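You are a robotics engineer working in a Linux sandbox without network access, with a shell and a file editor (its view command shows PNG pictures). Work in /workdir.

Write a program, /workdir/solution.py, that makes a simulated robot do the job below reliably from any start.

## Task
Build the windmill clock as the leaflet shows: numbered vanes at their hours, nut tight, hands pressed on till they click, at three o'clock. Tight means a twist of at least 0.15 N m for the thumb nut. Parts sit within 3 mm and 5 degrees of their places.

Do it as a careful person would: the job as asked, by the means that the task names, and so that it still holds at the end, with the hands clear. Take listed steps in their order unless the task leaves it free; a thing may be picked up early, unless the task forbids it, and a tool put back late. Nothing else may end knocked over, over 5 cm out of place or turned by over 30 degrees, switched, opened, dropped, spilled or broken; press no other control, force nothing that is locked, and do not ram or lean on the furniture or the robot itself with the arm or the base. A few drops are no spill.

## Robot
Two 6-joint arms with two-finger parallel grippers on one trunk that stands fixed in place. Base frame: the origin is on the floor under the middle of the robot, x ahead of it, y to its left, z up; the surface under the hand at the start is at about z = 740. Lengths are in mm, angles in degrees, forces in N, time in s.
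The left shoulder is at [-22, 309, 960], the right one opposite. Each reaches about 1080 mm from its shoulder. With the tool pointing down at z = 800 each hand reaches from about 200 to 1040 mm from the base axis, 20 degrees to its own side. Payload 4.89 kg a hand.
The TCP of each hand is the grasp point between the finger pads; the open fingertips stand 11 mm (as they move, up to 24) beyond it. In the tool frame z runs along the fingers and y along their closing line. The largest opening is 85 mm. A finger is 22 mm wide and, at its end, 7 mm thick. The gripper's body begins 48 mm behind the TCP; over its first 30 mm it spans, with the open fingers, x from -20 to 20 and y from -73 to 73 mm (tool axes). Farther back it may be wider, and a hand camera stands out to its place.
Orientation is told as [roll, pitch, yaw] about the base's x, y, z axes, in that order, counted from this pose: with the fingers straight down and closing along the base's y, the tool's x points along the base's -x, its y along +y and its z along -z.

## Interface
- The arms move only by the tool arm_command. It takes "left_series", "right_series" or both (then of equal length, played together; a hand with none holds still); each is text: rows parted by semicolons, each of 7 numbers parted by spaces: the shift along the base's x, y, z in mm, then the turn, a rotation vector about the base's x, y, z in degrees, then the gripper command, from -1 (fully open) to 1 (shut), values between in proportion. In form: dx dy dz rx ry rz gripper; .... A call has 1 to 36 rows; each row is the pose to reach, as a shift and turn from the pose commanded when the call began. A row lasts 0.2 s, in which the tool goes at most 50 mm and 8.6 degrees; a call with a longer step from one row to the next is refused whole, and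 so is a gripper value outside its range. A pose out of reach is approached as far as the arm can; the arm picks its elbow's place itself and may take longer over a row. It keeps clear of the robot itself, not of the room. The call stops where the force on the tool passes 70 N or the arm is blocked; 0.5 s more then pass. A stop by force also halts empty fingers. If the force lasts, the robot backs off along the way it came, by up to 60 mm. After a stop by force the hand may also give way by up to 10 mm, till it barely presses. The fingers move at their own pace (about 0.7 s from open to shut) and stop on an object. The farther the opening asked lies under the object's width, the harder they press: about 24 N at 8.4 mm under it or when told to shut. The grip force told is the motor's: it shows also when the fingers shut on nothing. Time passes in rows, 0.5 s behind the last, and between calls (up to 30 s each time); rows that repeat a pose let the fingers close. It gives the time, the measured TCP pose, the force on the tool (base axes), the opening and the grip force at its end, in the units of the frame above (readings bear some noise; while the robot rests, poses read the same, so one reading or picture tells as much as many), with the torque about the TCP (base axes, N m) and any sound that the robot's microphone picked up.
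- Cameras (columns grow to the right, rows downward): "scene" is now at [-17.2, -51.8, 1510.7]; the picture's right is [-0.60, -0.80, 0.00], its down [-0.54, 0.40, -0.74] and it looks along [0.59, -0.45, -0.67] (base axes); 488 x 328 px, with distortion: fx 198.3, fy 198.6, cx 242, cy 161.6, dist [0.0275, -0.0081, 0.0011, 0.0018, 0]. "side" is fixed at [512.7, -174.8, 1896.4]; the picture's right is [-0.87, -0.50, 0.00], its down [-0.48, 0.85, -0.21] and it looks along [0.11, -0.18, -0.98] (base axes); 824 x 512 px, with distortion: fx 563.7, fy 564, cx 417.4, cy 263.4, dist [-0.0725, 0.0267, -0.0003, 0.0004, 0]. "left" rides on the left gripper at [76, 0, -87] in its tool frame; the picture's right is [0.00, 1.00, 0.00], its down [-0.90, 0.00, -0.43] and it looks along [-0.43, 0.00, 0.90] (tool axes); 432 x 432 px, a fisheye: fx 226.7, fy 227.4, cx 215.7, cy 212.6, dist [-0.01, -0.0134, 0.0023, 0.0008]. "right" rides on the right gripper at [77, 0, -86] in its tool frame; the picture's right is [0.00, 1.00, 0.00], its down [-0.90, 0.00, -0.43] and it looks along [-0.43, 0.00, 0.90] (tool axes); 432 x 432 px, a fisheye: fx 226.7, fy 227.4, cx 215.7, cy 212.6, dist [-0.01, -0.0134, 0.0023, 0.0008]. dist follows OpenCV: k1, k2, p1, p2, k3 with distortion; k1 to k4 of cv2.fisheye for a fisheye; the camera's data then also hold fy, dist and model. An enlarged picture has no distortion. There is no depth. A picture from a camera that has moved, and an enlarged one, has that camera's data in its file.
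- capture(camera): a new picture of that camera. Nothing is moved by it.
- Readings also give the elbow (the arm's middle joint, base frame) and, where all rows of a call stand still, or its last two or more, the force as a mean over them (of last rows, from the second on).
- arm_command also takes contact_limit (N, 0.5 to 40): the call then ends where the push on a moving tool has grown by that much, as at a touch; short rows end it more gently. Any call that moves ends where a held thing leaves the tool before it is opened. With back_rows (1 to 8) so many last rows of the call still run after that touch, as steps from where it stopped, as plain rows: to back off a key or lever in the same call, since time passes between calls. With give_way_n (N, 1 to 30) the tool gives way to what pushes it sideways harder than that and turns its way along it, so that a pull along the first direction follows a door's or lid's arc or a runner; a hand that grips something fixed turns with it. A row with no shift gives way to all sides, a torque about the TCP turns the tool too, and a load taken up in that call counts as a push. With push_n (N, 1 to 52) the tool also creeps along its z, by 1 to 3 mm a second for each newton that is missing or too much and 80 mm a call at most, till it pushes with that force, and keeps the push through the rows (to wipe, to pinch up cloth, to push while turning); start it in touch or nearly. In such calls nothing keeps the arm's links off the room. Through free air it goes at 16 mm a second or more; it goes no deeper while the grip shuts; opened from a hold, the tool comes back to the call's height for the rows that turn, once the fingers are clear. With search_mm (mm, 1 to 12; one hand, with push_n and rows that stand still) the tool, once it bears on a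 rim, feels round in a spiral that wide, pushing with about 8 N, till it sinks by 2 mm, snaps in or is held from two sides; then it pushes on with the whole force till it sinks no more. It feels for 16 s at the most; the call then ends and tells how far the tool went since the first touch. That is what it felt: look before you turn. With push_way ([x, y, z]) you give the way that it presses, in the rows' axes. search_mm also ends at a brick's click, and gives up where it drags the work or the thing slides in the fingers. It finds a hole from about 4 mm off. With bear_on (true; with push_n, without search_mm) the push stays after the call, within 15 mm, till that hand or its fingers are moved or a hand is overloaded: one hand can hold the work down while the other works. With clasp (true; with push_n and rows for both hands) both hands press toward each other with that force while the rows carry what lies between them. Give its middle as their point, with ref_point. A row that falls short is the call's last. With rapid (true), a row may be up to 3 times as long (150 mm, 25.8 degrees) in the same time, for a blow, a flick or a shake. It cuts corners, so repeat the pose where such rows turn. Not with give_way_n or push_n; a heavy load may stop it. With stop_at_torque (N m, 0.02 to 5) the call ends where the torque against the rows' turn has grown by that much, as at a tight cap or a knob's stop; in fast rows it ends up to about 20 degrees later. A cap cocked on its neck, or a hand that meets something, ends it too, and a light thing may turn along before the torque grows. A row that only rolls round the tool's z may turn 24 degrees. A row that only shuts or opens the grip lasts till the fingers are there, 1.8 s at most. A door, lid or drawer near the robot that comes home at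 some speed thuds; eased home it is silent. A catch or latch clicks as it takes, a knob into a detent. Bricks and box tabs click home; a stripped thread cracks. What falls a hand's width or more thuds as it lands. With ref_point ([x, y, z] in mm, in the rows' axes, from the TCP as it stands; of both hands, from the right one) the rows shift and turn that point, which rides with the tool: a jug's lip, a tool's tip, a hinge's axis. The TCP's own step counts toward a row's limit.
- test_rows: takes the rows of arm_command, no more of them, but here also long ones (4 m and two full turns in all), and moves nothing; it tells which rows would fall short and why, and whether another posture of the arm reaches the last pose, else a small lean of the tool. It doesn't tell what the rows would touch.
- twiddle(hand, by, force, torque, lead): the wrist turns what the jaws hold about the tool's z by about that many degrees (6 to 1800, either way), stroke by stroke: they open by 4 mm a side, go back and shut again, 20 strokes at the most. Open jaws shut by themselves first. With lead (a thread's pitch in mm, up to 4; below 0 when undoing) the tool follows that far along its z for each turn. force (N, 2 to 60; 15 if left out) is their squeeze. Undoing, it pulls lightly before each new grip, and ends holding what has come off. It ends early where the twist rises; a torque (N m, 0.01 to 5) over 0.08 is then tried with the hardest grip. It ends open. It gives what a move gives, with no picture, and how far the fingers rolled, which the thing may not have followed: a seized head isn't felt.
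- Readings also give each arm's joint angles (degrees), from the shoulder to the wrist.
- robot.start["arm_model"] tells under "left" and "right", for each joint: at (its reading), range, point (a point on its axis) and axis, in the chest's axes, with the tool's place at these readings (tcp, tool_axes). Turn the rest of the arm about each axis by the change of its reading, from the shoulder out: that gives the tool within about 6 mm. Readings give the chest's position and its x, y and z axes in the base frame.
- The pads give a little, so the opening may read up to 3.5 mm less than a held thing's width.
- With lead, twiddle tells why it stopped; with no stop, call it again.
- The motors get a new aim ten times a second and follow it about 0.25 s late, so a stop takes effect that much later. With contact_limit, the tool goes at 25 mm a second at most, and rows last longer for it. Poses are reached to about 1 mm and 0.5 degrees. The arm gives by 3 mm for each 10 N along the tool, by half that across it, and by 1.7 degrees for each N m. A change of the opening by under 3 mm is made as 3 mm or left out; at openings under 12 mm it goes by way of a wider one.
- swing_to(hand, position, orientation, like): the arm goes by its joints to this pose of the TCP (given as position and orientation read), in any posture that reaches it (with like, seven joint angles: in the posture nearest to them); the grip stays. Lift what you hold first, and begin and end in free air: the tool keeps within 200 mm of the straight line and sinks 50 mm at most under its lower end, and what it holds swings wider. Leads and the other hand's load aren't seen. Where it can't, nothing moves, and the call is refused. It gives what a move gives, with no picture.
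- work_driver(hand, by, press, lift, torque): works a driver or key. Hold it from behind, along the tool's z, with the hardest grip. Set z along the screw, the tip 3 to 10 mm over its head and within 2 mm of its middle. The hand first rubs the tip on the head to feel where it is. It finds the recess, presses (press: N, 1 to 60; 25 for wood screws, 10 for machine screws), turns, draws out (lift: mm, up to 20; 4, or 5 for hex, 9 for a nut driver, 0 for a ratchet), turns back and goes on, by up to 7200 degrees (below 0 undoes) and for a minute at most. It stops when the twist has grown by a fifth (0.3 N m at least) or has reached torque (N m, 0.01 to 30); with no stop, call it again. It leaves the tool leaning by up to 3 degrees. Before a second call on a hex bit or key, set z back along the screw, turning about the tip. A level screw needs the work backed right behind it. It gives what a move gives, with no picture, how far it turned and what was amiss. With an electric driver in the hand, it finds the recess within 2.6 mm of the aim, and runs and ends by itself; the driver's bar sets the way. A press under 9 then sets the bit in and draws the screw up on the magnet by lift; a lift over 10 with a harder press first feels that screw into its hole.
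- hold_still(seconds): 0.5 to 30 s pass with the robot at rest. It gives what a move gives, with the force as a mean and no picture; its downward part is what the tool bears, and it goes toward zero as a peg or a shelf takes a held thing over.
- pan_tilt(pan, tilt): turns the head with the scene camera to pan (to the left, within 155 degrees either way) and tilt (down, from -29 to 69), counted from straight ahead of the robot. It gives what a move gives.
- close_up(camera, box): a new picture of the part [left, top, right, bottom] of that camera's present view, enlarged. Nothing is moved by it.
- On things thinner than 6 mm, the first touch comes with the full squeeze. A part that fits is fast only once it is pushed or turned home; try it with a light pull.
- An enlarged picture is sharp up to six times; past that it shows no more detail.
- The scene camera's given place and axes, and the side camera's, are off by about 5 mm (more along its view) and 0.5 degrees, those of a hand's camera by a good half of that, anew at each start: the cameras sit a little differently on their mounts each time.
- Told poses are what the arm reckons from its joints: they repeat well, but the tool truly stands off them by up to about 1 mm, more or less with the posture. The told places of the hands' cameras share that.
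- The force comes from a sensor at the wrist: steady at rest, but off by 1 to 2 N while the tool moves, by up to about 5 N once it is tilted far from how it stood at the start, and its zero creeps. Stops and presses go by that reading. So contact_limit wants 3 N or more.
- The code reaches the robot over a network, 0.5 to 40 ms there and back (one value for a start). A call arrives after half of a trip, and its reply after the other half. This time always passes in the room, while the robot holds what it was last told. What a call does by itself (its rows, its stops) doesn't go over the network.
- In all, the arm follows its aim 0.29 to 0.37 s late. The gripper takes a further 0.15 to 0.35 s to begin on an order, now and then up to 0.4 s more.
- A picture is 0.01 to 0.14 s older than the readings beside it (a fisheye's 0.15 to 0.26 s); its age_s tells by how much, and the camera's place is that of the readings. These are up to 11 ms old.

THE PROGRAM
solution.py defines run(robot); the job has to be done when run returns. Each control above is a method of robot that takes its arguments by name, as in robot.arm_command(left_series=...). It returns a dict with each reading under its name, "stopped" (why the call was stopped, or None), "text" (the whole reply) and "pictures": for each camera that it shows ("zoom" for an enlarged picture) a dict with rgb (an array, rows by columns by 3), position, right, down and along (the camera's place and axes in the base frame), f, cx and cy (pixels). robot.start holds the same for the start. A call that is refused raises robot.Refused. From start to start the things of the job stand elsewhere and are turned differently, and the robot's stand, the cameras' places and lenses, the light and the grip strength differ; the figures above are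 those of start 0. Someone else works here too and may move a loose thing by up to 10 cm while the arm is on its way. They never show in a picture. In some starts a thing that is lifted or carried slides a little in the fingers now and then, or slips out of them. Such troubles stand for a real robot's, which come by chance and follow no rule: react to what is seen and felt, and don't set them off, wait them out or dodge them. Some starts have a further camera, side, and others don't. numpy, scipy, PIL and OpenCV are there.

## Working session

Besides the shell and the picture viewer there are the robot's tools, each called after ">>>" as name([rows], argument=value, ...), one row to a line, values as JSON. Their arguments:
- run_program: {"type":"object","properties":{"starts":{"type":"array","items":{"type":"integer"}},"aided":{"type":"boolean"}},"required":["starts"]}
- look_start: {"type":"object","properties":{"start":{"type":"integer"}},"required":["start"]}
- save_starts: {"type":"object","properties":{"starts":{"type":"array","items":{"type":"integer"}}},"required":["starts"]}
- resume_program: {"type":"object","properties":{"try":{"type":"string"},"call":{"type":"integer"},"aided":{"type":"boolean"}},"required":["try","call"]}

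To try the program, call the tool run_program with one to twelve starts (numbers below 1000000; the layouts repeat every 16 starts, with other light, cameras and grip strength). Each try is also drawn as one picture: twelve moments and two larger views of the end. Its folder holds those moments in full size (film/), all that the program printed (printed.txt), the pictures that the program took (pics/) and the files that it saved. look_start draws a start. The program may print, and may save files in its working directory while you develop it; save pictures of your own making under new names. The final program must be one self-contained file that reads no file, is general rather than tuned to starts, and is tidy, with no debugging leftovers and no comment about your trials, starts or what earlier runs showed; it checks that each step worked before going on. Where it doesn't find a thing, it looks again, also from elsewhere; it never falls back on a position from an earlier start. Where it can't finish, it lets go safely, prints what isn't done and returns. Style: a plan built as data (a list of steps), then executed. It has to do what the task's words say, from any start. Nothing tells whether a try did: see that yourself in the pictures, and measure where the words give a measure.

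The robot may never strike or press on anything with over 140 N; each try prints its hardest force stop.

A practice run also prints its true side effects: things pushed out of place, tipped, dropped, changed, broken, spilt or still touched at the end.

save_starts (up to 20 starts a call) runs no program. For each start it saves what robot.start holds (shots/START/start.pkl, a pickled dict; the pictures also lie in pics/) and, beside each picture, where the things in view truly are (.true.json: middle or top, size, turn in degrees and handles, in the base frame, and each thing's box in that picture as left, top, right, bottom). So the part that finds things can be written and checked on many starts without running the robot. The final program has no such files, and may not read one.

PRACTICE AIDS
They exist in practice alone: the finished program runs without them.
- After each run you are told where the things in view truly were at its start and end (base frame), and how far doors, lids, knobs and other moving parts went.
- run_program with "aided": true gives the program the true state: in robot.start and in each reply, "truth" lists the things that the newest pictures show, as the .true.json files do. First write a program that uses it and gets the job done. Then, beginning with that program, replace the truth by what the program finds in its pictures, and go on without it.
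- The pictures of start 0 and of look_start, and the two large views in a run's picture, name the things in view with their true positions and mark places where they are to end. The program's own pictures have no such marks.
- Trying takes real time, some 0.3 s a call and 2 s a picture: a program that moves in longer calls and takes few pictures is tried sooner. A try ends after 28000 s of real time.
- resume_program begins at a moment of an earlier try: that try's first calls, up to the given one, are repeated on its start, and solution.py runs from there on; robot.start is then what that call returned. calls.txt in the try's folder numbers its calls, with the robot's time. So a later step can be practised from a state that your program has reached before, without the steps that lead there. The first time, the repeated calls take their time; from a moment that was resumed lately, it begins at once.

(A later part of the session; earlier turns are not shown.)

>>> run_program(starts=[2,0,6,21,23,26,29,30,17,18])

```text
start 2: the program ran to its end; ended at 718 s after 464 calls; force stops 0; side effects: none; picture: runs/036_start2/film.png
truly, at the start (base frame, mm): plain vane middle [700.0, -180.0, 753.0], turned -90.0 degrees; plain vane middle [700.0, 250.0, 753.0], turned -90.0 degrees; number three vane middle [860.0, 316.0, 754.0], turned 90.0 degrees; plain vane middle [700.0, -312.0, 753.0], turned -90.0 degrees; plain vane middle [700.0, 316.0, 753.0], turned 90.0 degrees; number six vane middle [700.0, -246.0, 754.0], turned 90.0 degrees; plain vane middle [700.0, 448.0, 753.0], turned 90.0 degrees; plain vane middle [860.0, 250.0, 753.0], turned -90.0 degrees; number nine vane middle [700.0, 382.0, 754.0], turned -90.0 degrees; plain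 vane middle [860.0, 382.0, 753.0], turned -90.0 degrees; plain vane middle [970.0, 510.0, 748.0], turned -159.0 degrees; hub cover middle [844.0, -214.0, 757.0], turned -179.0 degrees; thumb nut middle [699.0, -411.0, 754.0], turned 28.0 degrees; hour hand middle [838.0, -315.0, 754.0], turned 0.0 degrees; minute hand middle [894.0, -428.0, 745.0], turned -95.0 degrees; clock frame middle [802.0, 35.0, 787.0], turned -90.0 degrees
truly, at the end (base frame, mm): plain vane middle [864.0, -10.0, 773.0], turned -120.0 degrees; plain vane middle [738.0, -44.0, 773.0], turned 150.0 degrees; number three vane middle [785.0, -56.0, 774.0], turned -180.0 degrees; plain vane middle [830.0, 115.0, 773.0], turned -30.0 degrees; plain vane middle [705.0, -10.0, 773.0], turned 120.0 degrees; number six vane middle [692.0, 36.0, 774.0], turned 90.0 degrees; plain vane middle [704.0, 82.0, 773.0], turned 60.0 degrees; plain vane middle [831.0, -44.0, 773.0], turned -149.0 degrees; number nine vane middle [785.0, 127.0, 774.0], turned 0.0 degrees; plain vane middle [738.0, 116.0, 773.0], turned 30.0 degrees; plain vane middle [865.0, 82.0, 773.0], turned -59.0 degrees; hub cover middle [785.0, 36.0, 786.0], turned -155.0 degrees; thumb nut middle [785.0, 36.0, 799.0], turned 6.0 degrees; hour hand middle [785.0, 3.0, 811.0], turned -89.0 degrees; minute hand middle [834.0, 36.0, 822.0], turned -90.0 degrees
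set vane (plain at 11): the plain slipped or met something on its way
The nut is tight: it bore 0.26 N m.
reached step 21 of 21 calls 464 t 717.7 real 1405

start 0: the program ran to its end; ended at 885 s after 549 calls; force stops 0; side effects: none; picture: runs/036_start0/film.png
truly, at the start (base frame, mm): plain vane middle [439.0, -551.0, 753.0], turned -135.0 degrees; plain vane middle [743.0, -247.0, 753.0], turned -135.0 degrees; number three vane middle [902.0, -314.0, 754.0], turned 45.0 degrees; plain vane middle [345.0, -645.0, 753.0], turned -135.0 degrees; plain vane middle [789.0, -201.0, 753.0], turned 45.0 degrees; number six vane middle [392.0, -598.0, 754.0], turned 45.0 degrees; plain vane middle [934.0, -92.0, 753.0], turned 149.0 degrees; plain vane middle [856.0, -360.0, 753.0], turned -135.0 degrees; number nine vane middle [836.0, -154.0, 754.0], turned -135.0 degrees; plain vane middle [949.0, -267.0, 753.0], turned -135.0 degrees; plain vane middle [1027.0, -177.0, 749.0], turned -135.0 degrees; hub cover middle [562.0, -712.0, 757.0], turned 20.0 degrees; thumb nut middle [311.0, -713.0, 754.0], turned 162.0 degrees; hour hand middle [440.0, -744.0, 754.0], turned -45.0 degrees; minute hand middle [351.0, -794.0, 754.0], turned 93.0 degrees
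truly, at the end (base frame, mm): plain vane middle [560.0, -488.0, 773.0], turned 105.0 degrees; plain vane middle [625.0, -553.0, 773.0], turned 165.0 degrees; number three vane middle [584.0, -530.0, 774.0], turned 135.0 degrees; plain vane middle [673.0, -376.0, 773.0], turned -15.0 degrees; plain vane middle [561.0, -440.0, 773.0], turned 75.0 degrees; number six vane middle [584.0, -399.0, 774.0], turned 45.0 degrees; plain vane middle [738.0, -441.0, 773.0], turned -75.0 degrees; plain vane middle [673.0, -553.0, 773.0], turned -165.0 degrees; number nine vane middle [715.0, -400.0, 774.0], turned -45.0 degrees; plain vane middle [626.0, -375.0, 773.0], turned 15.0 degrees; plain vane middle [738.0, -488.0, 773.0], turned -105.0 degrees; hub cover middle [649.0, -465.0, 786.0], turned 15.0 degrees; thumb nut middle [649.0, -464.0, 799.0], turned 146.0 degrees; hour hand middle [626.0, -487.0, 811.0], turned -135.0 degrees; minute hand middle [684.0, -499.0, 822.0], turned -135.0 degrees; clock frame middle [661.0, -476.0, 787.0], turned -135.0 degrees
set vane (plain at 11): the wheel is not where it was
The nut is tight: it bore 0.22 N m.
reached step 21 of 21 calls 549 t 885.3 real 1740

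start 6: the program ran to its end; ended at 831 s after 507 calls; force stops 0; side effects: none; picture: runs/036_start6/film.png
truly, at the start (base frame, mm): plain vane middle [704.0, -195.0, 753.0], turned -91.0 degrees; plain vane middle [750.0, 200.0, 753.0], turned -90.0 degrees; number three vane middle [910.0, 266.0, 754.0], turned 90.0 degrees; plain vane middle [750.0, -362.0, 753.0], turned -90.0 degrees; plain vane middle [750.0, 266.0, 753.0], turned 90.0 degrees; number six vane middle [750.0, -296.0, 754.0], turned 90.0 degrees; plain vane middle [757.0, 455.0, 751.0], turned -151.0 degrees; plain vane middle [910.0, 200.0, 753.0], turned -90.0 degrees; number nine vane middle [750.0, 332.0, 754.0], turned -90.0 degrees; plain vane middle [910.0, 332.0, 753.0], turned -90.0 degrees; plain vane middle [995.0, 450.0, 751.0], turned -123.0 degrees; hub cover middle [920.0, -265.0, 757.0], turned -90.0 degrees; thumb nut middle [769.0, -446.0, 754.0], turned 103.0 degrees; hour hand middle [888.0, -365.0, 754.0], turned 0.0 degrees; minute hand middle [901.0, -473.0, 745.0], turned -88.0 degrees; clock frame middle [852.0, -15.0, 787.0], turned -90.0 degrees
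truly, at the end (base frame, mm): plain vane middle [879.0, -95.0, 773.0], turned -151.0 degrees; plain vane middle [913.0, -62.0, 773.0], turned -121.0 degrees; number three vane middle [833.0, -107.0, 774.0], turned 179.0 degrees; plain vane middle [787.0, -93.0, 773.0], turned 150.0 degrees; plain vane middle [754.0, -60.0, 773.0], turned 120.0 degrees; number six vane middle [742.0, -14.0, 774.0], turned 89.0 degrees; plain vane middle [755.0, 32.0, 773.0], turned 59.0 degrees; plain vane middle [881.0, 64.0, 773.0], turned -30.0 degrees; number nine vane middle [835.0, 77.0, 774.0], turned -1.0 degrees; plain vane middle [788.0, 66.0, 773.0], turned 30.0 degrees; plain vane middle [914.0, 30.0, 773.0], turned -61.0 degrees; hub cover middle [834.0, -15.0, 786.0], turned -86.0 degrees; thumb nut middle [834.0, -15.0, 799.0], turned 68.0 degrees; hour hand middle [833.0, -47.0, 811.0], turned -91.0 degrees; minute hand middle [883.0, -16.0, 822.0], turned -91.0 degrees
The nut is tight: it bore 0.27 N m.
reached step 21 of 21 calls 507 t 830.5 real 1663

start 21: the program ran to its end; ended at 717 s after 441 calls; force stops 0; side effects: none; picture: runs/036_start21/film.png
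truly, at the start (base frame, mm): plain vane middle [750.0, -180.0, 753.0], turned -90.0 degrees; plain vane middle [750.0, 250.0, 753.0], turned -90.0 degrees; number three vane middle [910.0, 316.0, 754.0], turned 90.0 degrees; plain vane middle [750.0, -312.0, 753.0], turned -90.0 degrees; plain vane middle [750.0, 316.0, 753.0], turned 90.0 degrees; number six vane middle [750.0, -246.0, 754.0], turned 90.0 degrees; plain vane middle [689.0, 483.0, 754.0], turned -6.0 degrees; plain vane middle [910.0, 250.0, 753.0], turned -90.0 degrees; number nine vane middle [750.0, 382.0, 754.0], turned -90.0 degrees; plain vane middle [910.0, 382.0, 753.0], turned -90.0 degrees; plain vane middle [910.0, 448.0, 753.0], turned 90.0 degrees; hub cover middle [920.0, -215.0, 757.0], turned -90.0 degrees; thumb nut middle [726.0, -386.0, 754.0], turned -176.0 degrees; hour hand middle [888.0, -315.0, 754.0], turned 0.0 degrees; minute hand middle [834.0, -452.0, 745.0], turned 108.0 degrees
truly, at the end (base frame, mm): plain vane middle [881.0, -44.0, 773.0], turned -151.0 degrees; plain vane middle [915.0, -11.0, 773.0], turned -121.0 degrees; number three vane middle [835.0, -56.0, 774.0], turned 179.0 degrees; plain vane middle [789.0, -42.0, 773.0], turned 149.0 degrees; plain vane middle [758.0, 84.0, 773.0], turned 59.0 degrees; number six vane middle [744.0, 38.0, 774.0], turned 89.0 degrees; plain vane middle [917.0, 82.0, 773.0], turned -61.0 degrees; plain vane middle [756.0, -8.0, 773.0], turned 119.0 degrees; number nine vane middle [838.0, 129.0, 774.0], turned -1.0 degrees; plain vane middle [792.0, 118.0, 773.0], turned 29.0 degrees; plain vane middle [884.0, 116.0, 773.0], turned -31.0 degrees; hub cover middle [836.0, 37.0, 786.0], turned -66.0 degrees;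 thumb nut middle [836.0, 37.0, 799.0], turned 161.0 degrees; hour hand middle [836.0, 4.0, 811.0], turned -90.0 degrees; minute hand middle [886.0, 37.0, 822.0], turned -90.0 degrees
The nut is tight: it bore 0.27 N m.
reached step 21 of 21 calls 441 t 716.6 real 1476

start 23: the program ran to its end; ended at 790 s after 504 calls; force stops 0; side effects: none; picture: runs/036_start23/film.png
truly, at the start (base frame, mm): plain vane middle [750.0, -230.0, 753.0], turned -90.0 degrees; plain vane middle [750.0, 200.0, 753.0], turned -90.0 degrees; number three vane middle [910.0, 266.0, 754.0], turned 90.0 degrees; plain vane middle [750.0, -362.0, 753.0], turned -90.0 degrees; plain vane middle [750.0, 266.0, 753.0], turned 90.0 degrees; number six vane middle [750.0, -296.0, 754.0], turned 90.0 degrees; plain vane middle [727.0, 458.0, 751.0], turned 139.0 degrees; plain vane middle [910.0, 200.0, 753.0], turned -90.0 degrees; number nine vane middle [750.0, 332.0, 754.0], turned -90.0 degrees; plain vane middle [910.0, 332.0, 753.0], turned -90.0 degrees; plain vane middle [922.0, 400.0, 753.0], turned 89.0 degrees; hub cover middle [931.0, -476.0, 755.0], turned 41.0 degrees; thumb nut middle [765.0, -495.0, 745.0], turned -94.0 degrees; hour hand middle [888.0, -365.0, 754.0], turned 0.0 degrees; minute hand middle [771.0, -425.0, 754.0], turned 83.0 degrees; clock frame middle [852.0, -15.0, 787.0], turned -90.0 degrees
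truly, at the end (base frame, mm): plain vane middle [790.0, -94.0, 773.0], turned 149.0 degrees; plain vane middle [916.0, -61.0, 773.0], turned -121.0 degrees; number three vane middle [836.0, -107.0, 774.0], turned 180.0 degrees; plain vane middle [882.0, -94.0, 773.0], turned -150.0 degrees; plain vane middle [757.0, 32.0, 773.0], turned 60.0 degrees; number six vane middle [745.0, -14.0, 774.0], turned 90.0 degrees; plain vane middle [917.0, 31.0, 773.0], turned -60.0 degrees; plain vane middle [756.0, -60.0, 773.0], turned 120.0 degrees; number nine vane middle [837.0, 77.0, 774.0], turned 0.0 degrees; plain vane middle [791.0, 65.0, 773.0], turned 30.0 degrees; plain vane middle [883.0, 65.0, 773.0], turned -30.0 degrees; hub cover middle [837.0, -15.0, 786.0], turned 82.0 degrees; thumb nut middle [837.0, -15.0, 799.0], turned -81.0 degrees; hour hand middle [836.0, -47.0, 811.0], turned -90.0 degrees; minute hand middle [886.0, -15.0, 822.0], turned -90.0 degrees
set vane (plain at 1): the fingers did not get hold of the plain
set vane (plain at 4): the plain slipped or met something on its way
The nut is tight: it bore 0.26 N m.
reached step 21 of 21 calls 504 t 789.8 real 1542

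start 26: the program ran to its end; ended at 731 s after 442 calls; force stops 0; side effects: none; picture: runs/036_start26/film.png
truly, at the start (base frame, mm): plain vane middle [439.0, -551.0, 753.0], turned -135.0 degrees; plain vane middle [743.0, -247.0, 753.0], turned -135.0 degrees; number three vane middle [902.0, -314.0, 754.0], turned 45.0 degrees; plain vane middle [345.0, -645.0, 753.0], turned -135.0 degrees; plain vane middle [789.0, -201.0, 753.0], turned 45.0 degrees; number six vane middle [392.0, -598.0, 754.0], turned 45.0 degrees; plain vane middle [895.0, -58.0, 752.0], turned 64.0 degrees; plain vane middle [856.0, -360.0, 753.0], turned -135.0 degrees; number nine vane middle [836.0, -154.0, 754.0], turned -135.0 degrees; plain vane middle [949.0, -267.0, 753.0], turned -135.0 degrees; plain vane middle [974.0, -144.0, 753.0], turned -40.0 degrees; hub cover middle [534.0, -696.0, 757.0], turned -135.0 degrees; thumb nut middle [251.0, -702.0, 752.0], turned -14.0 degrees; hour hand middle [440.0, -744.0, 754.0], turned -45.0 degrees; minute hand middle [415.0, -781.0, 754.0], turned 45.0 degrees; clock frame middle [663.0, -471.0, 787.0], turned -135.0 degrees
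truly, at the end (base frame, mm): plain vane middle [677.0, -550.0, 773.0], turned -166.0 degrees; plain vane middle [565.0, -482.0, 773.0], turned 104.0 degrees; number three vane middle [588.0, -525.0, 774.0], turned 134.0 degrees; plain vane middle [633.0, -371.0, 773.0], turned 14.0 degrees; plain vane middle [566.0, -435.0, 773.0], turned 74.0 degrees; number six vane middle [591.0, -394.0, 774.0], turned 44.0 degrees; plain vane middle [743.0, -486.0, 773.0], turned -106.0 degrees; plain vane middle [630.0, -549.0, 773.0], turned 164.0 degrees; number nine vane middle [722.0, -397.0, 774.0], turned -46.0 degrees; plain vane middle [680.0, -372.0, 773.0], turned -16.0 degrees; plain vane middle [744.0, -438.0, 773.0], turned -76.0 degrees; hub cover middle [655.0, -460.0, 786.0], turned -111.0 degrees; thumb nut middle [655.0, -460.0, 799.0], turned -23.0 degrees; hour hand middle [632.0, -483.0, 811.0], turned -135.0 degrees; minute hand middle [690.0, -496.0, 822.0], turned -136.0 degrees; clock frame middle [667.0, -473.0, 787.0], turned -136.0 degrees
The nut is tight: it bore 0.30 N m.
reached step 21 of 21 calls 442 t 731.0 real 1571

start 29: the program ran to its end; ended at 890 s after 534 calls; force stops 0; side effects: none; picture: runs/036_start29/film.png
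truly, at the start (base frame, mm): plain vane middle [800.0, -180.0, 753.0], turned -90.0 degrees; plain vane middle [800.0, 250.0, 753.0], turned -90.0 degrees; number three vane middle [960.0, 316.0, 754.0], turned 90.0 degrees; plain vane middle [800.0, -312.0, 753.0], turned -90.0 degrees; plain vane middle [800.0, 316.0, 753.0], turned 90.0 degrees; number six vane middle [800.0, -246.0, 754.0], turned 90.0 degrees; plain vane middle [786.0, 482.0, 753.0], turned -87.0 degrees; plain vane middle [960.0, 250.0, 753.0], turned -90.0 degrees; number nine vane middle [800.0, 382.0, 754.0], turned -90.0 degrees; plain vane middle [960.0, 382.0, 753.0], turned -90.0 degrees; plain vane middle [960.0, 448.0, 753.0], turned 90.0 degrees; hub cover middle [959.0, -215.0, 757.0], turned -89.0 degrees; thumb nut middle [812.0, -401.0, 754.0], turned 47.0 degrees; hour hand middle [938.0, -315.0, 754.0], turned 0.0 degrees; minute hand middle [965.0, -434.0, 754.0], turned 151.0 degrees; clock frame middle [902.0, 35.0, 787.0], turned -90.0 degrees
truly, at the end (base frame, mm): plain vane middle [892.0, -66.0, 773.0], turned -151.0 degrees; plain vane middle [927.0, -33.0, 773.0], turned -121.0 degrees; number three vane middle [846.0, -77.0, 774.0], turned 179.0 degrees; plain vane middle [800.0, -63.0, 773.0], turned 149.0 degrees; plain vane middle [767.0, -29.0, 773.0], turned 119.0 degrees; number six vane middle [756.0, 17.0, 774.0], turned 89.0 degrees; plain vane middle [929.0, 59.0, 773.0], turned -61.0 degrees; plain vane middle [804.0, 95.0, 773.0], turned 29.0 degrees; number nine vane middle [850.0, 106.0, 774.0], turned -1.0 degrees; plain vane middle [896.0, 93.0, 773.0], turned -32.0 degrees; plain vane middle [769.0, 63.0, 773.0], turned 59.0 degrees;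 hub cover middle [849.0, 14.0, 786.0], turned -65.0 degrees; thumb nut middle [848.0, 15.0, 799.0], turned 39.0 degrees; hour hand middle [847.0, -18.0, 811.0], turned -91.0 degrees; minute hand middle [898.0, 14.0, 822.0], turned -91.0 degrees; door middle [100.0, -622.0, 999.0], turned to 0.0 degrees (shut 0.0, open 100.0)
truly, parts that move: door turns from 0 (shut) to 100 (open) degrees: 0 at the start, 0 to 0 on the way, 0 at the end
set vane (VI at 6): the wheel is not where it was
set vane (VI at 6): the wheel is not where it was
set vane (VI at 6): the wheel is not where it was
The nut is tight: it bore 0.29 N m.
reached step 21 of 21 calls 534 t 889.5 real 1764

start 30: the program ran to its end; ended at 412 s after 211 calls; force stops 0; side effects: none; picture: runs/036_start30/film.png
truly, at the start (base frame, mm): plain vane middle [800.0, -230.0, 753.0], turned -90.0 degrees; plain vane middle [800.0, 200.0, 753.0], turned -90.0 degrees; number three vane middle [960.0, 266.0, 754.0], turned 90.0 degrees; plain vane middle [800.0, -362.0, 753.0], turned -90.0 degrees; plain vane middle [800.0, 266.0, 753.0], turned 90.0 degrees; number six vane middle [800.0, -296.0, 754.0], turned 90.0 degrees; plain vane middle [788.0, 443.0, 752.0], turned 122.0 degrees; plain vane middle [960.0, 200.0, 753.0], turned -90.0 degrees; number nine vane middle [800.0, 332.0, 754.0], turned -90.0 degrees; plain vane middle [960.0, 332.0, 753.0], turned -90.0 degrees; plain vane middle [959.0, 438.0, 753.0], turned 105.0 degrees; hub cover middle [970.0, -265.0, 757.0], turned -90.0 degrees; thumb nut middle [789.0, -451.0, 754.0], turned -30.0 degrees; hour hand middle [938.0, -365.0, 754.0], turned 0.0 degrees; minute hand middle [884.0, -417.0, 754.0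], turned 94.0 degrees; clock frame middle [902.0, -15.0, 787.0], turned -90.0 degrees
truly, at the end (base frame, mm): plain vane middle [800.0, -230.0, 753.0], turned -90.0 degrees; plain vane middle [800.0, 200.0, 753.0], turned -90.0 degrees; number three vane middle [986.0, 126.0, 754.0], turned -120.0 degrees; plain vane middle [800.0, -362.0, 753.0], turned -90.0 degrees; plain vane middle [800.0, 266.0, 753.0], turned 90.0 degrees; number six vane middle [800.0, -296.0, 754.0], turned 90.0 degrees; plain vane middle [788.0, 443.0, 752.0], turned 122.0 degrees; plain vane middle [960.0, 200.0, 753.0], turned -90.0 degrees; number nine vane middle [800.0, 332.0, 754.0], turned -90.0 degrees; plain vane middle [960.0, 332.0, 753.0], turned -90.0 degrees; plain vane middle [959.0, 438.0, 753.0], turned 105.0 degrees; hub cover middle [970.0, -265.0, 757.0], turned -90.0 degrees; thumb nut middle [789.0, -451.0, 754.0], turned -30.0 degrees; hour hand middle [937.0, -365.0, 754.0], turned 0.0 degrees; minute hand middle [884.0, -417.0, 754.0], turned 94.0 degrees
set vane (III at 3): the wheel is not where it was
set vane (III at 3): the wheel is not where it was
set vane (III at 3): the wheel is not where it was
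set vane (III at 3): the wheel is not where it was
set vane (III at 3): the wheel is not where it was
set vane (III at 3): the wheel is not where it was
set vane (III at 3): the wheel is not where it was
reached step 2 of 21 calls 211 t 411.7 real 526

start 17: the program ran to its end; ended at 861 s after 552 calls; force stops 0; side effects: none; picture: runs/036_start17/film.png
truly, at the start (base frame, mm): plain vane middle [750.0, -230.0, 753.0], turned -90.0 degrees; plain vane middle [750.0, 200.0, 753.0], turned -90.0 degrees; number three vane middle [910.0, 266.0, 754.0], turned 90.0 degrees; plain vane middle [750.0, -362.0, 753.0], turned -90.0 degrees; plain vane middle [750.0, 266.0, 753.0], turned 90.0 degrees; number six vane middle [750.0, -296.0, 754.0], turned 90.0 degrees; plain vane middle [721.0, 425.0, 753.0], turned -110.0 degrees; plain vane middle [910.0, 200.0, 753.0], turned -90.0 degrees; number nine vane middle [750.0, 332.0, 754.0], turned -90.0 degrees; plain vane middle [910.0, 332.0, 753.0], turned -90.0 degrees; plain vane middle [888.0, 433.0, 753.0], turned 113.0 degrees; hub cover middle [939.0, -259.0, 757.0], turned 12.0 degrees; thumb nut middle [783.0, -476.0, 750.0], turned -110.0 degrees; hour hand middle [888.0, -365.0, 754.0], turned 0.0 degrees; minute hand middle [905.0, -420.0, 754.0], turned -90.0 degrees; clock frame middle [852.0, -15.0, 787.0], turned -90.0 degrees
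truly, at the end (base frame, mm): plain vane middle [916.0, -61.0, 773.0], turned -120.0 degrees; plain vane middle [790.0, -95.0, 773.0], turned 151.0 degrees; number three vane middle [836.0, -108.0, 774.0], turned -180.0 degrees; plain vane middle [882.0, -95.0, 773.0], turned -150.0 degrees; plain vane middle [755.0, 30.0, 773.0], turned 61.0 degrees; number six vane middle [743.0, -16.0, 774.0], turned 90.0 degrees; plain vane middle [795.0, 192.0, 753.0], turned -61.0 degrees; plain vane middle [756.0, -62.0, 773.0], turned 120.0 degrees; number nine vane middle [835.0, 76.0, 774.0], turned 0.0 degrees; plain vane middle [789.0, 63.0, 773.0], turned 30.0 degrees; plain vane middle [881.0, 64.0, 773.0], turned -30.0 degrees; hub cover middle [939.0, -259.0, 757.0], turned 12.0 degrees; thumb nut middle [783.0, -476.0, 750.0], turned -110.0 degrees; hour hand middle [888.0, -365.0, 754.0], turned 0.0 degrees; minute hand middle [905.0, -420.0, 754.0], turned -90.0 degrees
set vane (plain at 1): the plain slipped or met something on its way
set vane (plain at 1): the plain slipped or met something on its way
set vane (plain at 1): the plain slipped or met something on its way
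set vane (plain at 11): the plain slipped or met something on its way
set vane (plain at 11): the plain slipped or met something on its way
set vane (plain at 11): the plain slipped or met something on its way
set vane (plain at 11): the plain slipped or met something on its way
set vane (plain at 11): the plain slipped or met something on its way
set vane (plain at 11): the plain slipped or met something on its way
set vane (plain at 11): the plain slipped or met something on its way
reached step 12 of 21 calls 552 t 860.6 real 1260

start 18: the program ran to its end; ended at 795 s after 479 calls; force stops 0; side effects: none; picture: runs/036_start18/film.png
truly, at the start (base frame, mm): plain vane middle [700.0, -180.0, 753.0], turned -90.0 degrees; plain vane middle [700.0, 250.0, 753.0], turned -90.0 degrees; number three vane middle [860.0, 316.0, 754.0], turned 90.0 degrees; plain vane middle [700.0, -312.0, 753.0], turned -90.0 degrees; plain vane middle [700.0, 316.0, 753.0], turned 90.0 degrees; number six vane middle [700.0, -246.0, 754.0], turned 90.0 degrees; plain vane middle [700.0, 448.0, 753.0], turned 90.0 degrees; plain vane middle [860.0, 250.0, 753.0], turned -90.0 degrees; number nine vane middle [700.0, 382.0, 754.0], turned -90.0 degrees; plain vane middle [860.0, 382.0, 753.0], turned -90.0 degrees; plain vane middle [970.0, 510.0, 748.0], turned -159.0 degrees; hub cover middle [844.0, -214.0, 757.0], turned -179.0 degrees; thumb nut middle [699.0, -411.0, 754.0], turned 28.0 degrees; hour hand middle [838.0, -315.0, 754.0], turned 0.0 degrees; minute hand middle [894.0, -428.0, 745.0], turned -95.0 degrees; clock frame middle [802.0, 35.0, 787.0], turned -90.0 degrees
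truly, at the end (base frame, mm): plain vane middle [863.0, -17.0, 773.0], turned -121.0 degrees; plain vane middle [735.0, -47.0, 773.0], turned 149.0 degrees; number three vane middle [781.0, -61.0, 774.0], turned 178.0 degrees; plain vane middle [832.0, 109.0, 773.0], turned -31.0 degrees; plain vane middle [703.0, -12.0, 773.0], turned 118.0 degrees; number six vane middle [691.0, 34.0, 774.0], turned 88.0 degrees; plain vane middle [705.0, 79.0, 773.0], turned 58.0 degrees; plain vane middle [828.0, -50.0, 773.0], turned -151.0 degrees; number nine vane middle [787.0, 123.0, 774.0], turned -2.0 degrees; plain vane middle [740.0, 112.0, 773.0], turned 29.0 degrees; plain vane middle [865.0, 75.0, 773.0], turned -61.0 degrees; hub cover middle [784.0, 31.0, 786.0], turned -158.0 degrees; thumb nut middle [784.0, 31.0, 799.0], turned 5.0 degrees; hour hand middle [783.0, -1.0, 811.0], turned -91.0 degrees; minute hand middle [834.0, 30.0, 822.0], turned -92.0 degrees
The nut is tight: it bore 0.30 N m.
press hand (minute hand at 12): the wheel is not where it was
reached step 21 of 21 calls 479 t 795.4 real 1604
```

```bash
cd /workdir && grep -n -E "track_wheel|PRINT|STEP|calibrate|find_wheel" runs/036_start30/log.txt | cut -c1-200 | head -70; echo; grep -n -B6 -A3 "PRINT" runs/036_start29/log.txt | grep -E "track_wheel|PRINT|pic" | cut -c1-200 | head -40
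```

```text
1:STEP 0 look round call 0
5:#4 t7/9 arm_ r view<find_wheel  (885.7 -31.5 961.1) (4.5 -8.9 -0.6) w 85.1 F (-0.7 0.4 0.8) Mz 0.01  
6:#6 pic right find_wheel<calibrate
7:  == find_wheel [879.4 -15.6 749.0 | yaw 0.0 lean 0.0] cpu 0.9
8:#7 t11/17 arm_ r view<calibrate  (891.9 -17.0 943.3) (1.7 -9.8 15.8) w 85.1 F (0.0 0.2 0.4) Mz 0.01  
9:#9 pic right calibrate<view
10:#10 pic right calibrate<view
11:#11 t16/24 arm_ r view<calibrate  (838.7 16.1 870.1) (0.1 -0.2 142.2) w 85.1 F (0.5 -0.6 1.3) Mz 0.01  
12:#13 pic right calibrate<view
13:#14 pic right calibrate<view
14:#15 t22/34 arm_ r view<calibrate  (864.5 -27.8 897.7) (3.1 -29.9 19.7) w 85.1 F (0.3 0.7 1.8) Mz 0.0  
15:#17 pic right calibrate<view
16:#18 pic right calibrate<view
17:#19 t26/46 arm_ r view<calibrate  (884.9 -66.2 869.6) (0.0 0.1 -83.8) w 85.1 F (0.3 0.0 0.6) Mz 0.02  
18:#21 pic right calibrate<view
19:#22 pic right calibrate<view
20:  == calibrate ('[884.5 -16.3 749.2 | yaw -0.1 lean 0.0]', '(-0.4 0.2 7.8 -0.1 -0.2 0.0)') cpu 3.3
29:#30 t50/97 arm_ l view<find_wheel  (886.1 1.5 960.8) (-4.7 -8.5 0.3) w 85.1 F (-0.3 0.4 0.1) Mz 0.0  
30:#32 pic left find_wheel<calibrate
31:  == find_wheel [887.4 -13.4 749.2 | yaw -0.1 lean 0.0] cpu 0.9
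32:#33 t53/103 arm_ l view<calibrate  (871.2 3.2 943.7) (-3.7 -19.5 -17.6) w 85.1 F (0.2 0.9 0.5) Mz -0.03  
33:#35 pic left calibrate<view
34:#36 pic left calibrate<view
35:#37 t59/109 arm_ l view<calibrate  (872.4 34.2 870.8) (0.1 0.1 107.3) w 85.1 F (-0.3 -0.1 0.4) Mz 0.02  
36:#39 pic left calibrate<view
37:#40 pic left calibrate<view
38:#41 t64/116 arm_ l view<calibrate  (873.1 4.9 896.6) (-6.3 -29.5 -15.3) w 85.1 F (0.0 0.8 0.3) Mz -0.06  
39:#43 pic left calibrate<view
40:#44 pic left calibrate<view
41:#45 t69/123 arm_ l view<calibrate  (849.6 -48.7 869.2) (9.9 -0.1 -117.2) w 85.1 F (-0.3 0.1 0.4) Mz 0.02  
42:#47 pic left calibrate<view
43:#48 pic left calibrate<view
44:  == calibrate ('[885.2 -15.2 749.2 | yaw 0.3 lean 0.0]', '(-2.1 -2.0 -2.4 -0.1 0.2 -0.3)') cpu 3.2
52:STEP 1 draw frame near call 54
60:#62 t106/192 arm_ r view<find_wheel  (868.6 -63.2 955.8) (10.0 0.1 -63.9) w 34.4 F (0.4 0.3 0.9) Mz 0.0  
61:#64 pic right find_wheel<draw_frame_near
62:  == find_wheel [868.0 -20.9 749.2 | yaw 1.5 lean 0.0] cpu 0.9
63:STEP 2 set vane (III at 3) call 64
88:     fit track_wheel 1698 0.00 [868.0 -20.9 749.2 | yaw 1.5 lean 0.0] (0.0 0.0 0.0 0.0 0.0 0.0)
89:     fit track_wheel 1698 0.00 [868.0 -20.9 749.2 | yaw -6.5 lean 0.0] (0.0 0.0 0.0 0.0 0.0 0.0)
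90:     fit track_wheel 1698 0.00 [868.0 -20.9 749.2 | yaw -2.5 lean 0.0] (0.0 0.0 0.0 0.0 0.0 0.0)
91:     fit track_wheel 1698 0.00 [868.0 -20.9 749.2 | yaw 5.5 lean 0.0] (0.0 0.0 0.0 0.0 0.0 0.0)
92:     fit track_wheel 1698 0.00 [868.0 -20.9 749.2 | yaw 9.5 lean 0.0] (0.0 0.0 0.0 0.0 0.0 0.0)
93:PRINT set vane (III at 3): the wheel is not where it was
99:#90 t159/253 arm_ l view<find_wheel  (891.5 71.0 909.4) (-14.7 -19.4 8.2) w 44.5 F (-0.2 0.4 0.8) Mz -0.03  
100:#91 t163/256 arm_ l view<find_wheel  (818.6 5.1 943.8) (11.6 4.7 -138.4) w 44.5 F (-0.1 0.7 0.4) Mz -0.03  
101:#92 t165/258 arm_ l view<find_wheel  (802.5 -9.9 951.6) (6.3 8.0 -169.1) w 44.5 F (0.0 0.3 0.1) Mz -0.01  
102:#94 pic left find_wheel<recover
103:  == find_wheel [868.7 -20.4 749.2 | yaw 2.0 lean 0.0] cpu 0.9
105:STEP 2 set vane (III at 3) call 94
118:     fit track_wheel 1698 0.00 [868.7 -20.4 749.2 | yaw 2.0 lean 0.0] (0.0 0.0 0.0 0.0 0.0 0.0)
119:     fit track_wheel 1698 0.00 [868.7 -20.4 749.2 | yaw -6.0 lean 0.0] (0.0 0.0 0.0 0.0 0.0 0.0)
120:     fit track_wheel 1698 0.00 [868.7 -20.4 749.2 | yaw -2.0 lean 0.0] (0.0 0.0 0.0 0.0 0.0 0.0)
121:     fit track_wheel 1698 0.00 [868.7 -20.4 749.2 | yaw 6.0 lean 0.0] (0.0 0.0 0.0 0.0 0.0 0.0)
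122:     fit track_wheel 1698 0.00 [868.7 -20.4 749.2 | yaw 10.0 lean 0.0] (0.0 0.0 0.0 0.0 0.0 0.0)
123:PRINT set vane (III at 3): the wheel is not where it was
129:#110 t201/293 arm_ l view<find_wheel  (891.5 71.3 909.6) (-14.6 -19.6 7.6) w 45.5 F (-0.1 1.1 0.3) Mz -0.04  
130:#111 t205/297 arm_ l view<find_wheel  (818.8 5.0 944.7) (11.9 4.9 -139.0) w 45.5 F (-0.2 0.3 -0.1) Mz 0.01  
131:#112 t207/298 arm_ l view<find_wheel  (803.4 -8.9 952.0) (6.2 8.1 -169.7) w 45.5 F (0.2 0.6 0.3) Mz -0.01  
132:#114 pic left find_wheel<recover
133:  == find_wheel [868.8 -20.2 749.2 | yaw 1.9 lean 0.0] cpu 0.8
135:STEP 2 set vane (III at 3) call 114
148:     fit track_wheel 1698 0.00 [868.8 -20.2 749.2 | yaw 1.9 lean 0.0] (0.0 0.0 0.0 0.0 0.0 0.0)
149:     fit track_wheel 1698 0.00 [868.8 -20.2 749.2 | yaw -6.1 lean 0.0] (0.0 0.0 0.0 0.0 0.0 0.0)
150:     fit track_wheel 1698 0.00 [868.8 -20.2 749.2 | yaw -2.1 lean 0.0] (0.0 0.0 0.0 0.0 0.0 0.0)
151:     fit track_wheel 1698 0.00 [868.8 -20.2 749.2 | yaw 5.9 lean 0.0] (0.0 0.0 0.0 0.0 0.0 0.0)
152:     fit track_wheel 1698 0.00 [868.8 -20.2 749.2 | yaw 9.9 lean 0.0] (0.0 0.0 0.0 0.0 0.0 0.0)
153:PRINT set vane (III at 3): the wheel is not where it was
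159:#130 t243/342 arm_ l view<find_wheel  (891.9 71.7 908.6) (-14.5 -19.7 7.5) w 45.2 F (-0.4 1.0 0.2) Mz -0.04  
160:#131 t247/345 arm_ l view<find_wheel  (818.8 5.1 943.6) (11.7 4.8 -139.1) w 45.2 F (-0.2 0.9 0.0) Mz -0.01  

106-     fit track_wheel 1962 0.39 [848.3 16.1 749.7 | yaw -0.2 lean 0.0] (-0.2 0.0 -0.0 -0.0 -0.0 -0.0)
107-     fit track_wheel 1962 0.29 [848.5 16.2 749.7 | yaw -7.5 lean 0.0] (0.0 0.0 -0.0 -0.0 -0.0 0.6)
108-     fit track_wheel 1962 0.32 [848.4 16.2 749.7 | yaw -3.7 lean 0.0] (-0.0 0.1 -0.0 -0.0 -0.0 0.4)
109-     fit track_wheel 1962 0.34 [848.4 16.2 749.7 | yaw 1.5 lean 0.0] (-0.0 0.1 -0.0 -0.0 -0.0 -2.4)
110-     fit track_wheel 1962 0.29 [848.4 16.1 749.7 | yaw 6.8 lean 0.0] (-0.0 -0.0 -0.0 -0.0 -0.0 -1.0)
111:PRINT set vane (VI at 6): the wheel is not where it was
136-     fit track_wheel 1962 0.36 [848.4 16.2 749.7 | yaw -0.3 lean 0.0] (-0.6 0.1 -0.0 0.0 -0.0 -0.3)
137-     fit track_wheel 1962 0.29 [848.5 16.2 749.7 | yaw -5.8 lean 0.0] (-0.5 0.1 -0.0 -0.0 -0.0 2.2)
138-     fit track_wheel 1962 0.32 [848.5 16.1 749.7 | yaw -2.2 lean 0.0] (-0.6 -0.0 -0.0 0.0 -0.0 1.8)
139-     fit track_wheel 1962 0.34 [848.5 16.3 749.7 | yaw 1.6 lean 0.0] (-0.5 0.3 -0.0 -0.0 -0.0 -2.4)
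140-     fit track_wheel 1962 0.29 [848.5 16.1 749.7 | yaw 6.8 lean 0.0] (-0.5 0.0 -0.0 0.0 -0.0 -1.2)
141:PRINT set vane (VI at 6): the wheel is not where it was
166-     fit track_wheel 1962 0.37 [848.3 16.2 749.7 | yaw -0.2 lean 0.0] (-0.7 0.2 -0.0 -0.0 -0.0 -0.2)
167-     fit track_wheel 1962 0.29 [848.5 16.4 749.7 | yaw -6.9 lean 0.0] (-0.5 0.3 -0.0 -0.0 -0.0 1.2)
168-     fit track_wheel 1962 0.32 [848.5 16.3 749.7 | yaw -3.1 lean 0.0] (-0.5 0.2 -0.0 -0.0 -0.0 1.0)
169-     fit track_wheel 1962 0.29 [848.5 16.3 749.7 | yaw 5.2 lean 0.0] (-0.5 0.2 -0.0 -0.0 -0.0 1.2)
170-     fit track_wheel 1962 0.29 [848.5 16.2 749.7 | yaw 6.4 lean 0.0] (-0.5 0.2 -0.0 0.0 -0.0 -1.5)
171:PRINT set vane (VI at 6): the wheel is not where it was
566-#463 pic right look_at_seat<tighten_nut
567-     fit track_wheel 4894 0.67 [849.3 14.7 749.6 | yaw 0.1 lean 0.0] (-0.5 -0.4 -0.0 -0.0 0.0 -0.3)
568:PRINT The nut is tight: it bore 0.29 N m.
654-#531 pic right confirms<amiss
655-#532 pic right confirms<amiss
656-#533 pic right confirms<amiss
660:PRINT reached step 21 of 21 calls 534 t 889.5 real 1764
```

```bash
cd /workdir && grep -n -E "choose|PRINT|STEP|take|carry|examine" runs/036_start17/log.txt | cut -c1-230 | sed -n '18,75p'
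```

```text
86:#74 t122/189 arm_ r take<bring {'contact_limit': 7} (733.4 -296.8 772.4) (0.1 0.0 -0.1) w 56.3 F (0.2 -0.4 0.4) Mz 0.0  
87:#75 t124/192 arm_ r set_opening<take  (733.4 -296.8 772.4) (0.1 0.0 -0.1) w 40.0 F (0.0 -0.4 0.4) Mz -0.01  
88:#76 t128/196 arm_ r carry<bring  (728.6 -15.0 810.0) (0.3 0.0 -0.1) w 40.0 F (-0.1 -0.4 -0.2) Mz -0.01  
110:STEP 4 set vane (IX at 9) call 86
111:  == choose (('IX', 9), '[749.9 330.8 749.1 | yaw -0.2 lean 0.0]', 'left', '[15.0 0.0 23.7 | yaw 180.0 lean 0.0]', 0.0, 40, 56, np.True_) cpu 0.0
113:#88 t145/218 arm_ l approach<take  (764.8 330.5 818.0) (-0.2 -0.1 0.0) w 56.0 F (-0.7 -0.8 0.3) Mz 0.0  
114:#90 pic left examine<approach
115:  == examine ('IX', '[750.4 331.4 749.1 | yaw -0.2 lean 0.0]', np.float64(0.89), '(0.5 0.6 -0.0 0.0 0.0 0.0)') cpu 0.0
116:#91 t147/222 arm_ l take<bring  (765.0 331.4 796.8) (-0.2 -0.1 0.0) w 56.0 F (-0.7 -0.2 0.2) Mz 0.0  
117:#92 t149/223 arm_ l take<bring {'contact_limit': 7} (764.8 331.6 773.0) (-0.2 -0.1 0.0) w 56.0 F (-0.4 -0.9 0.5) Mz -0.01  
118:#93 t151/227 arm_ l set_opening<take  (765.2 331.6 773.0) (-0.2 -0.1 0.0) w 39.7 F (-0.4 -0.6 0.4) Mz 0.0  
119:#94 t155/231 arm_ l carry<bring  (833.6 90.5 810.4) (-0.5 0.0 89.7) w 39.7 F (-0.4 0.3 -0.3) Mz -0.01  
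133:STEP 5 set vane (plain at 1) call 104
134:  == choose (('plain', 1), '[748.8 -231.3 748.6 | yaw -0.1 lean 0.0]', 'right', '[19.5 0.0 25.1 | yaw 180.0 lean 12.0]', 5.85, 42, 58, np.True_) cpu 0.1
136:#106 t171/252 arm_ r approach<take  (758.9 -231.2 817.6) (0.2 -12.1 -0.3) w 58.4 F (0.2 0.2 0.8) Mz -0.01  
137:#108 pic right examine<approach
138:  == examine ('plain', '[748.5 -231.0 749.1 | yaw -0.0 lean 0.0]', np.float64(0.82), '(-0.3 0.3 0.5 0.0 0.0 0.1)') cpu 0.0
139:#109 t174/254 arm_ r take<bring  (763.0 -231.3 797.4) (0.2 -12.1 -0.3) w 58.4 F (-0.1 0.0 0.8) Mz 0.01  
140:#110 t175/256 arm_ r take<bring {'contact_limit': 7} (768.0 -231.4 774.6) (0.2 -12.1 -0.3) w 58.4 F (0.2 -0.2 1.0) Mz 0.02  
141:#111 t178/259 arm_ r set_opening<take  (768.0 -231.3 774.7) (0.1 -12.2 -0.3) w 41.9 F (0.3 -0.2 2.4) Mz 0.0  
142:#112 t181/264 arm_ r carry<bring  (931.4 -70.9 812.3) (0.0 -12.1 -30.6) w 30.1 F (0.0 -0.3 0.7) Mz -0.01  STOP stopped in row 12 (right hand): the held thing left the tool; the commanded pose is now the measured one
143:PRINT set vane (plain at 1): the plain slipped or met something on its way
145:#113 t186/269 arm_ r carry<set_down  (808.7 -178.9 819.0) (4.2 -5.7 111.5) w 0.0 F (0.4 -0.3 -0.2) Mz -0.01  
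146:#114 t188/271 arm_ r carry<set_down  (776.3 -207.0 792.4) (-0.2 -12.1 149.6) w 0.0 F (0.2 -0.7 0.2) Mz -0.03  
147:PRINT set vane (plain at 1): the plain slipped or met something on its way
161:STEP 5 set vane (plain at 1) call 126
169:  == choose (('plain', 1), '[914.5 -64.5 765.0 | yaw -14.0 lean 4.8]', 'right', '[-23.4 0.0 25.9 | yaw 180.0 lean 6.0]', 16.8, 29, 38, np.False_) cpu 0.4
170:#133 t219/313 arm_ r approach<take  (891.0 -61.5 837.3) (2.0 -1.8 -14.4) w 38.4 F (0.4 0.5 0.2) Mz 0.0  
171:#135 pic right examine<approach
172:  == examine ('plain', '[911.0 -66.8 771.3 | yaw -13.3 lean 5.8]', np.float64(0.84), '(-3.5 -2.3 6.3 -1.4 2.0 0.9)') cpu 0.2
173:  == choose (('plain', 1), '[911.0 -66.8 771.3 | yaw -13.3 lean 5.8]', 'right', '[3.6 -2.3 25.5 | yaw 179.4 lean 8.5]', 35.05, 37, 49, np.True_) cpu 0.1
174:#136 t222/317 arm_ r approach<take  (914.8 -75.5 840.8) (6.1 -0.1 -13.9) w 49.6 F (0.2 0.1 0.7) Mz 0.0  
175:#138 pic right examine<approach
176:  == examine ('plain', '[911.8 -66.3 769.9 | yaw -13.4 lean 6.0]', np.float64(0.78), '(0.8 0.4 -1.4 2.6 -1.4 -0.4)') cpu 0.5
177:  == choose (('plain', 1), '[911.8 -66.3 769.9 | yaw -13.4 lean 6.0]', 'right', '[39.8 -6.5 17.6 | yaw 178.1 lean 18.9]', 51.55, 48, 60, np.True_) cpu 0.4
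178:#139 t226/322 arm_ r approach<take  (945.3 -99.2 826.1) (21.0 -0.6 -15.5) w 60.5 F (0.5 0.6 0.9) Mz 0.0  
179:#141 pic right examine<approach
180:  == examine ('plain', '[911.5 -66.4 770.5 | yaw -13.5 lean 5.3]', np.float64(0.88), '(-0.4 -0.0 0.7 -2.1 0.7 0.1)') cpu 0.2
181:#142 t228/326 arm_ r take<bring  (947.9 -90.2 806.8) (19.0 -0.6 -15.5) w 60.5 F (1.0 -0.1 0.6) Mz 0.03  
182:#143 t230/327 arm_ r take<bring {'contact_limit': 7} (949.6 -82.8 783.9) (19.0 -0.6 -15.5) w 60.5 F (0.4 0.4 0.8) Mz 0.0  
183:#144 t232/332 arm_ r set_opening<take  (949.5 -82.4 784.6) (19.0 -0.6 -15.5) w 47.7 F (0.0 0.9 1.1) Mz -0.01  
184:#145 t233/336 arm_ r carry<bring  (947.1 -84.9 813.8) (18.2 -2.3 -22.3) w 2.9 F (0.7 0.2 0.0) Mz 0.0  STOP stopped in row 3 (right hand): the held thing left the tool; the commanded pose is now the measured one
185:PRINT set vane (plain at 1): the plain slipped or met something on its way
198:STEP 5 set vane (plain at 1) call 156
206:  == choose None cpu 0.4
208:#165 pic right examine<inspect
209:  == examine ('plain', '[914.5 -61.8 772.9 | yaw -9.6 lean 16.0]', np.float64(0.85), '(-3.1 -1.3 6.0 -1.4 1.1 0.2)') cpu 0.2
210:  == choose (('plain', 1), '[914.5 -61.8 772.9 | yaw -9.6 lean 16.0]', 'right', '[-32.5 -4.9 25.3 | yaw -1.3 lean 13.4]', 50.05, 26, 38, np.False_) cpu 0.2
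211:  == choose (('plain', 1), '[914.5 -61.8 772.9 | yaw -9.6 lean 16.0]', 'right', '[-32.5 -4.9 25.3 | yaw -1.3 lean 13.4]', 50.05, 26, 38, np.False_) cpu 0.2
212:#166 t275/405 arm_ r approach<take  (890.7 -65.5 901.6) (-6.0 3.3 102.5) w 38.4 F (0.3 -0.4 0.8) Mz 0.0  
213:#167 t278/407 arm_ r approach<take  (878.6 -50.5 843.2) (4.0 6.0 170.9) w 38.4 F (0.1 -0.4 0.4) Mz 0.0  
214:#169 pic right examine<approach
215:  == examine ('plain', '[914.2 -61.5 773.6 | yaw -9.6 lean 11.6]', np.float64(0.71), '(-0.3 0.3 0.7 5.3 2.3 -0.2)') cpu 0.5
216:  == choose (('plain', 1), '[914.2 -61.5 773.6 | yaw -9.6 lean 11.6]', 'right', '[-34.9 0.0 26.8 | yaw 180.0 lean 12.0]', 20.85, 26, 35, np.False_) cpu 0.1
217:#170 t284/415 arm_ r approach<take  (877.0 -43.0 874.3) (-12.8 -1.9 23.3) w 35.5 F (0.4 -0.4 0.2) Mz -0.01  
218:#171 t286/417 arm_ r approach<take  (876.1 -41.4 845.7) (-11.3 -8.7 -7.2) w 35.5 F (0.2 -0.6 -0.1) Mz 0.0  
219:#173 pic right examine<approach
220:  == examine ('plain', '[914.1 -61.7 774.9 | yaw -9.6 lean 16.7]', np.float64(0.84), '(-0.1 -0.2 1.3 -5.7 -1.0 0.2)') cpu 0.2
```

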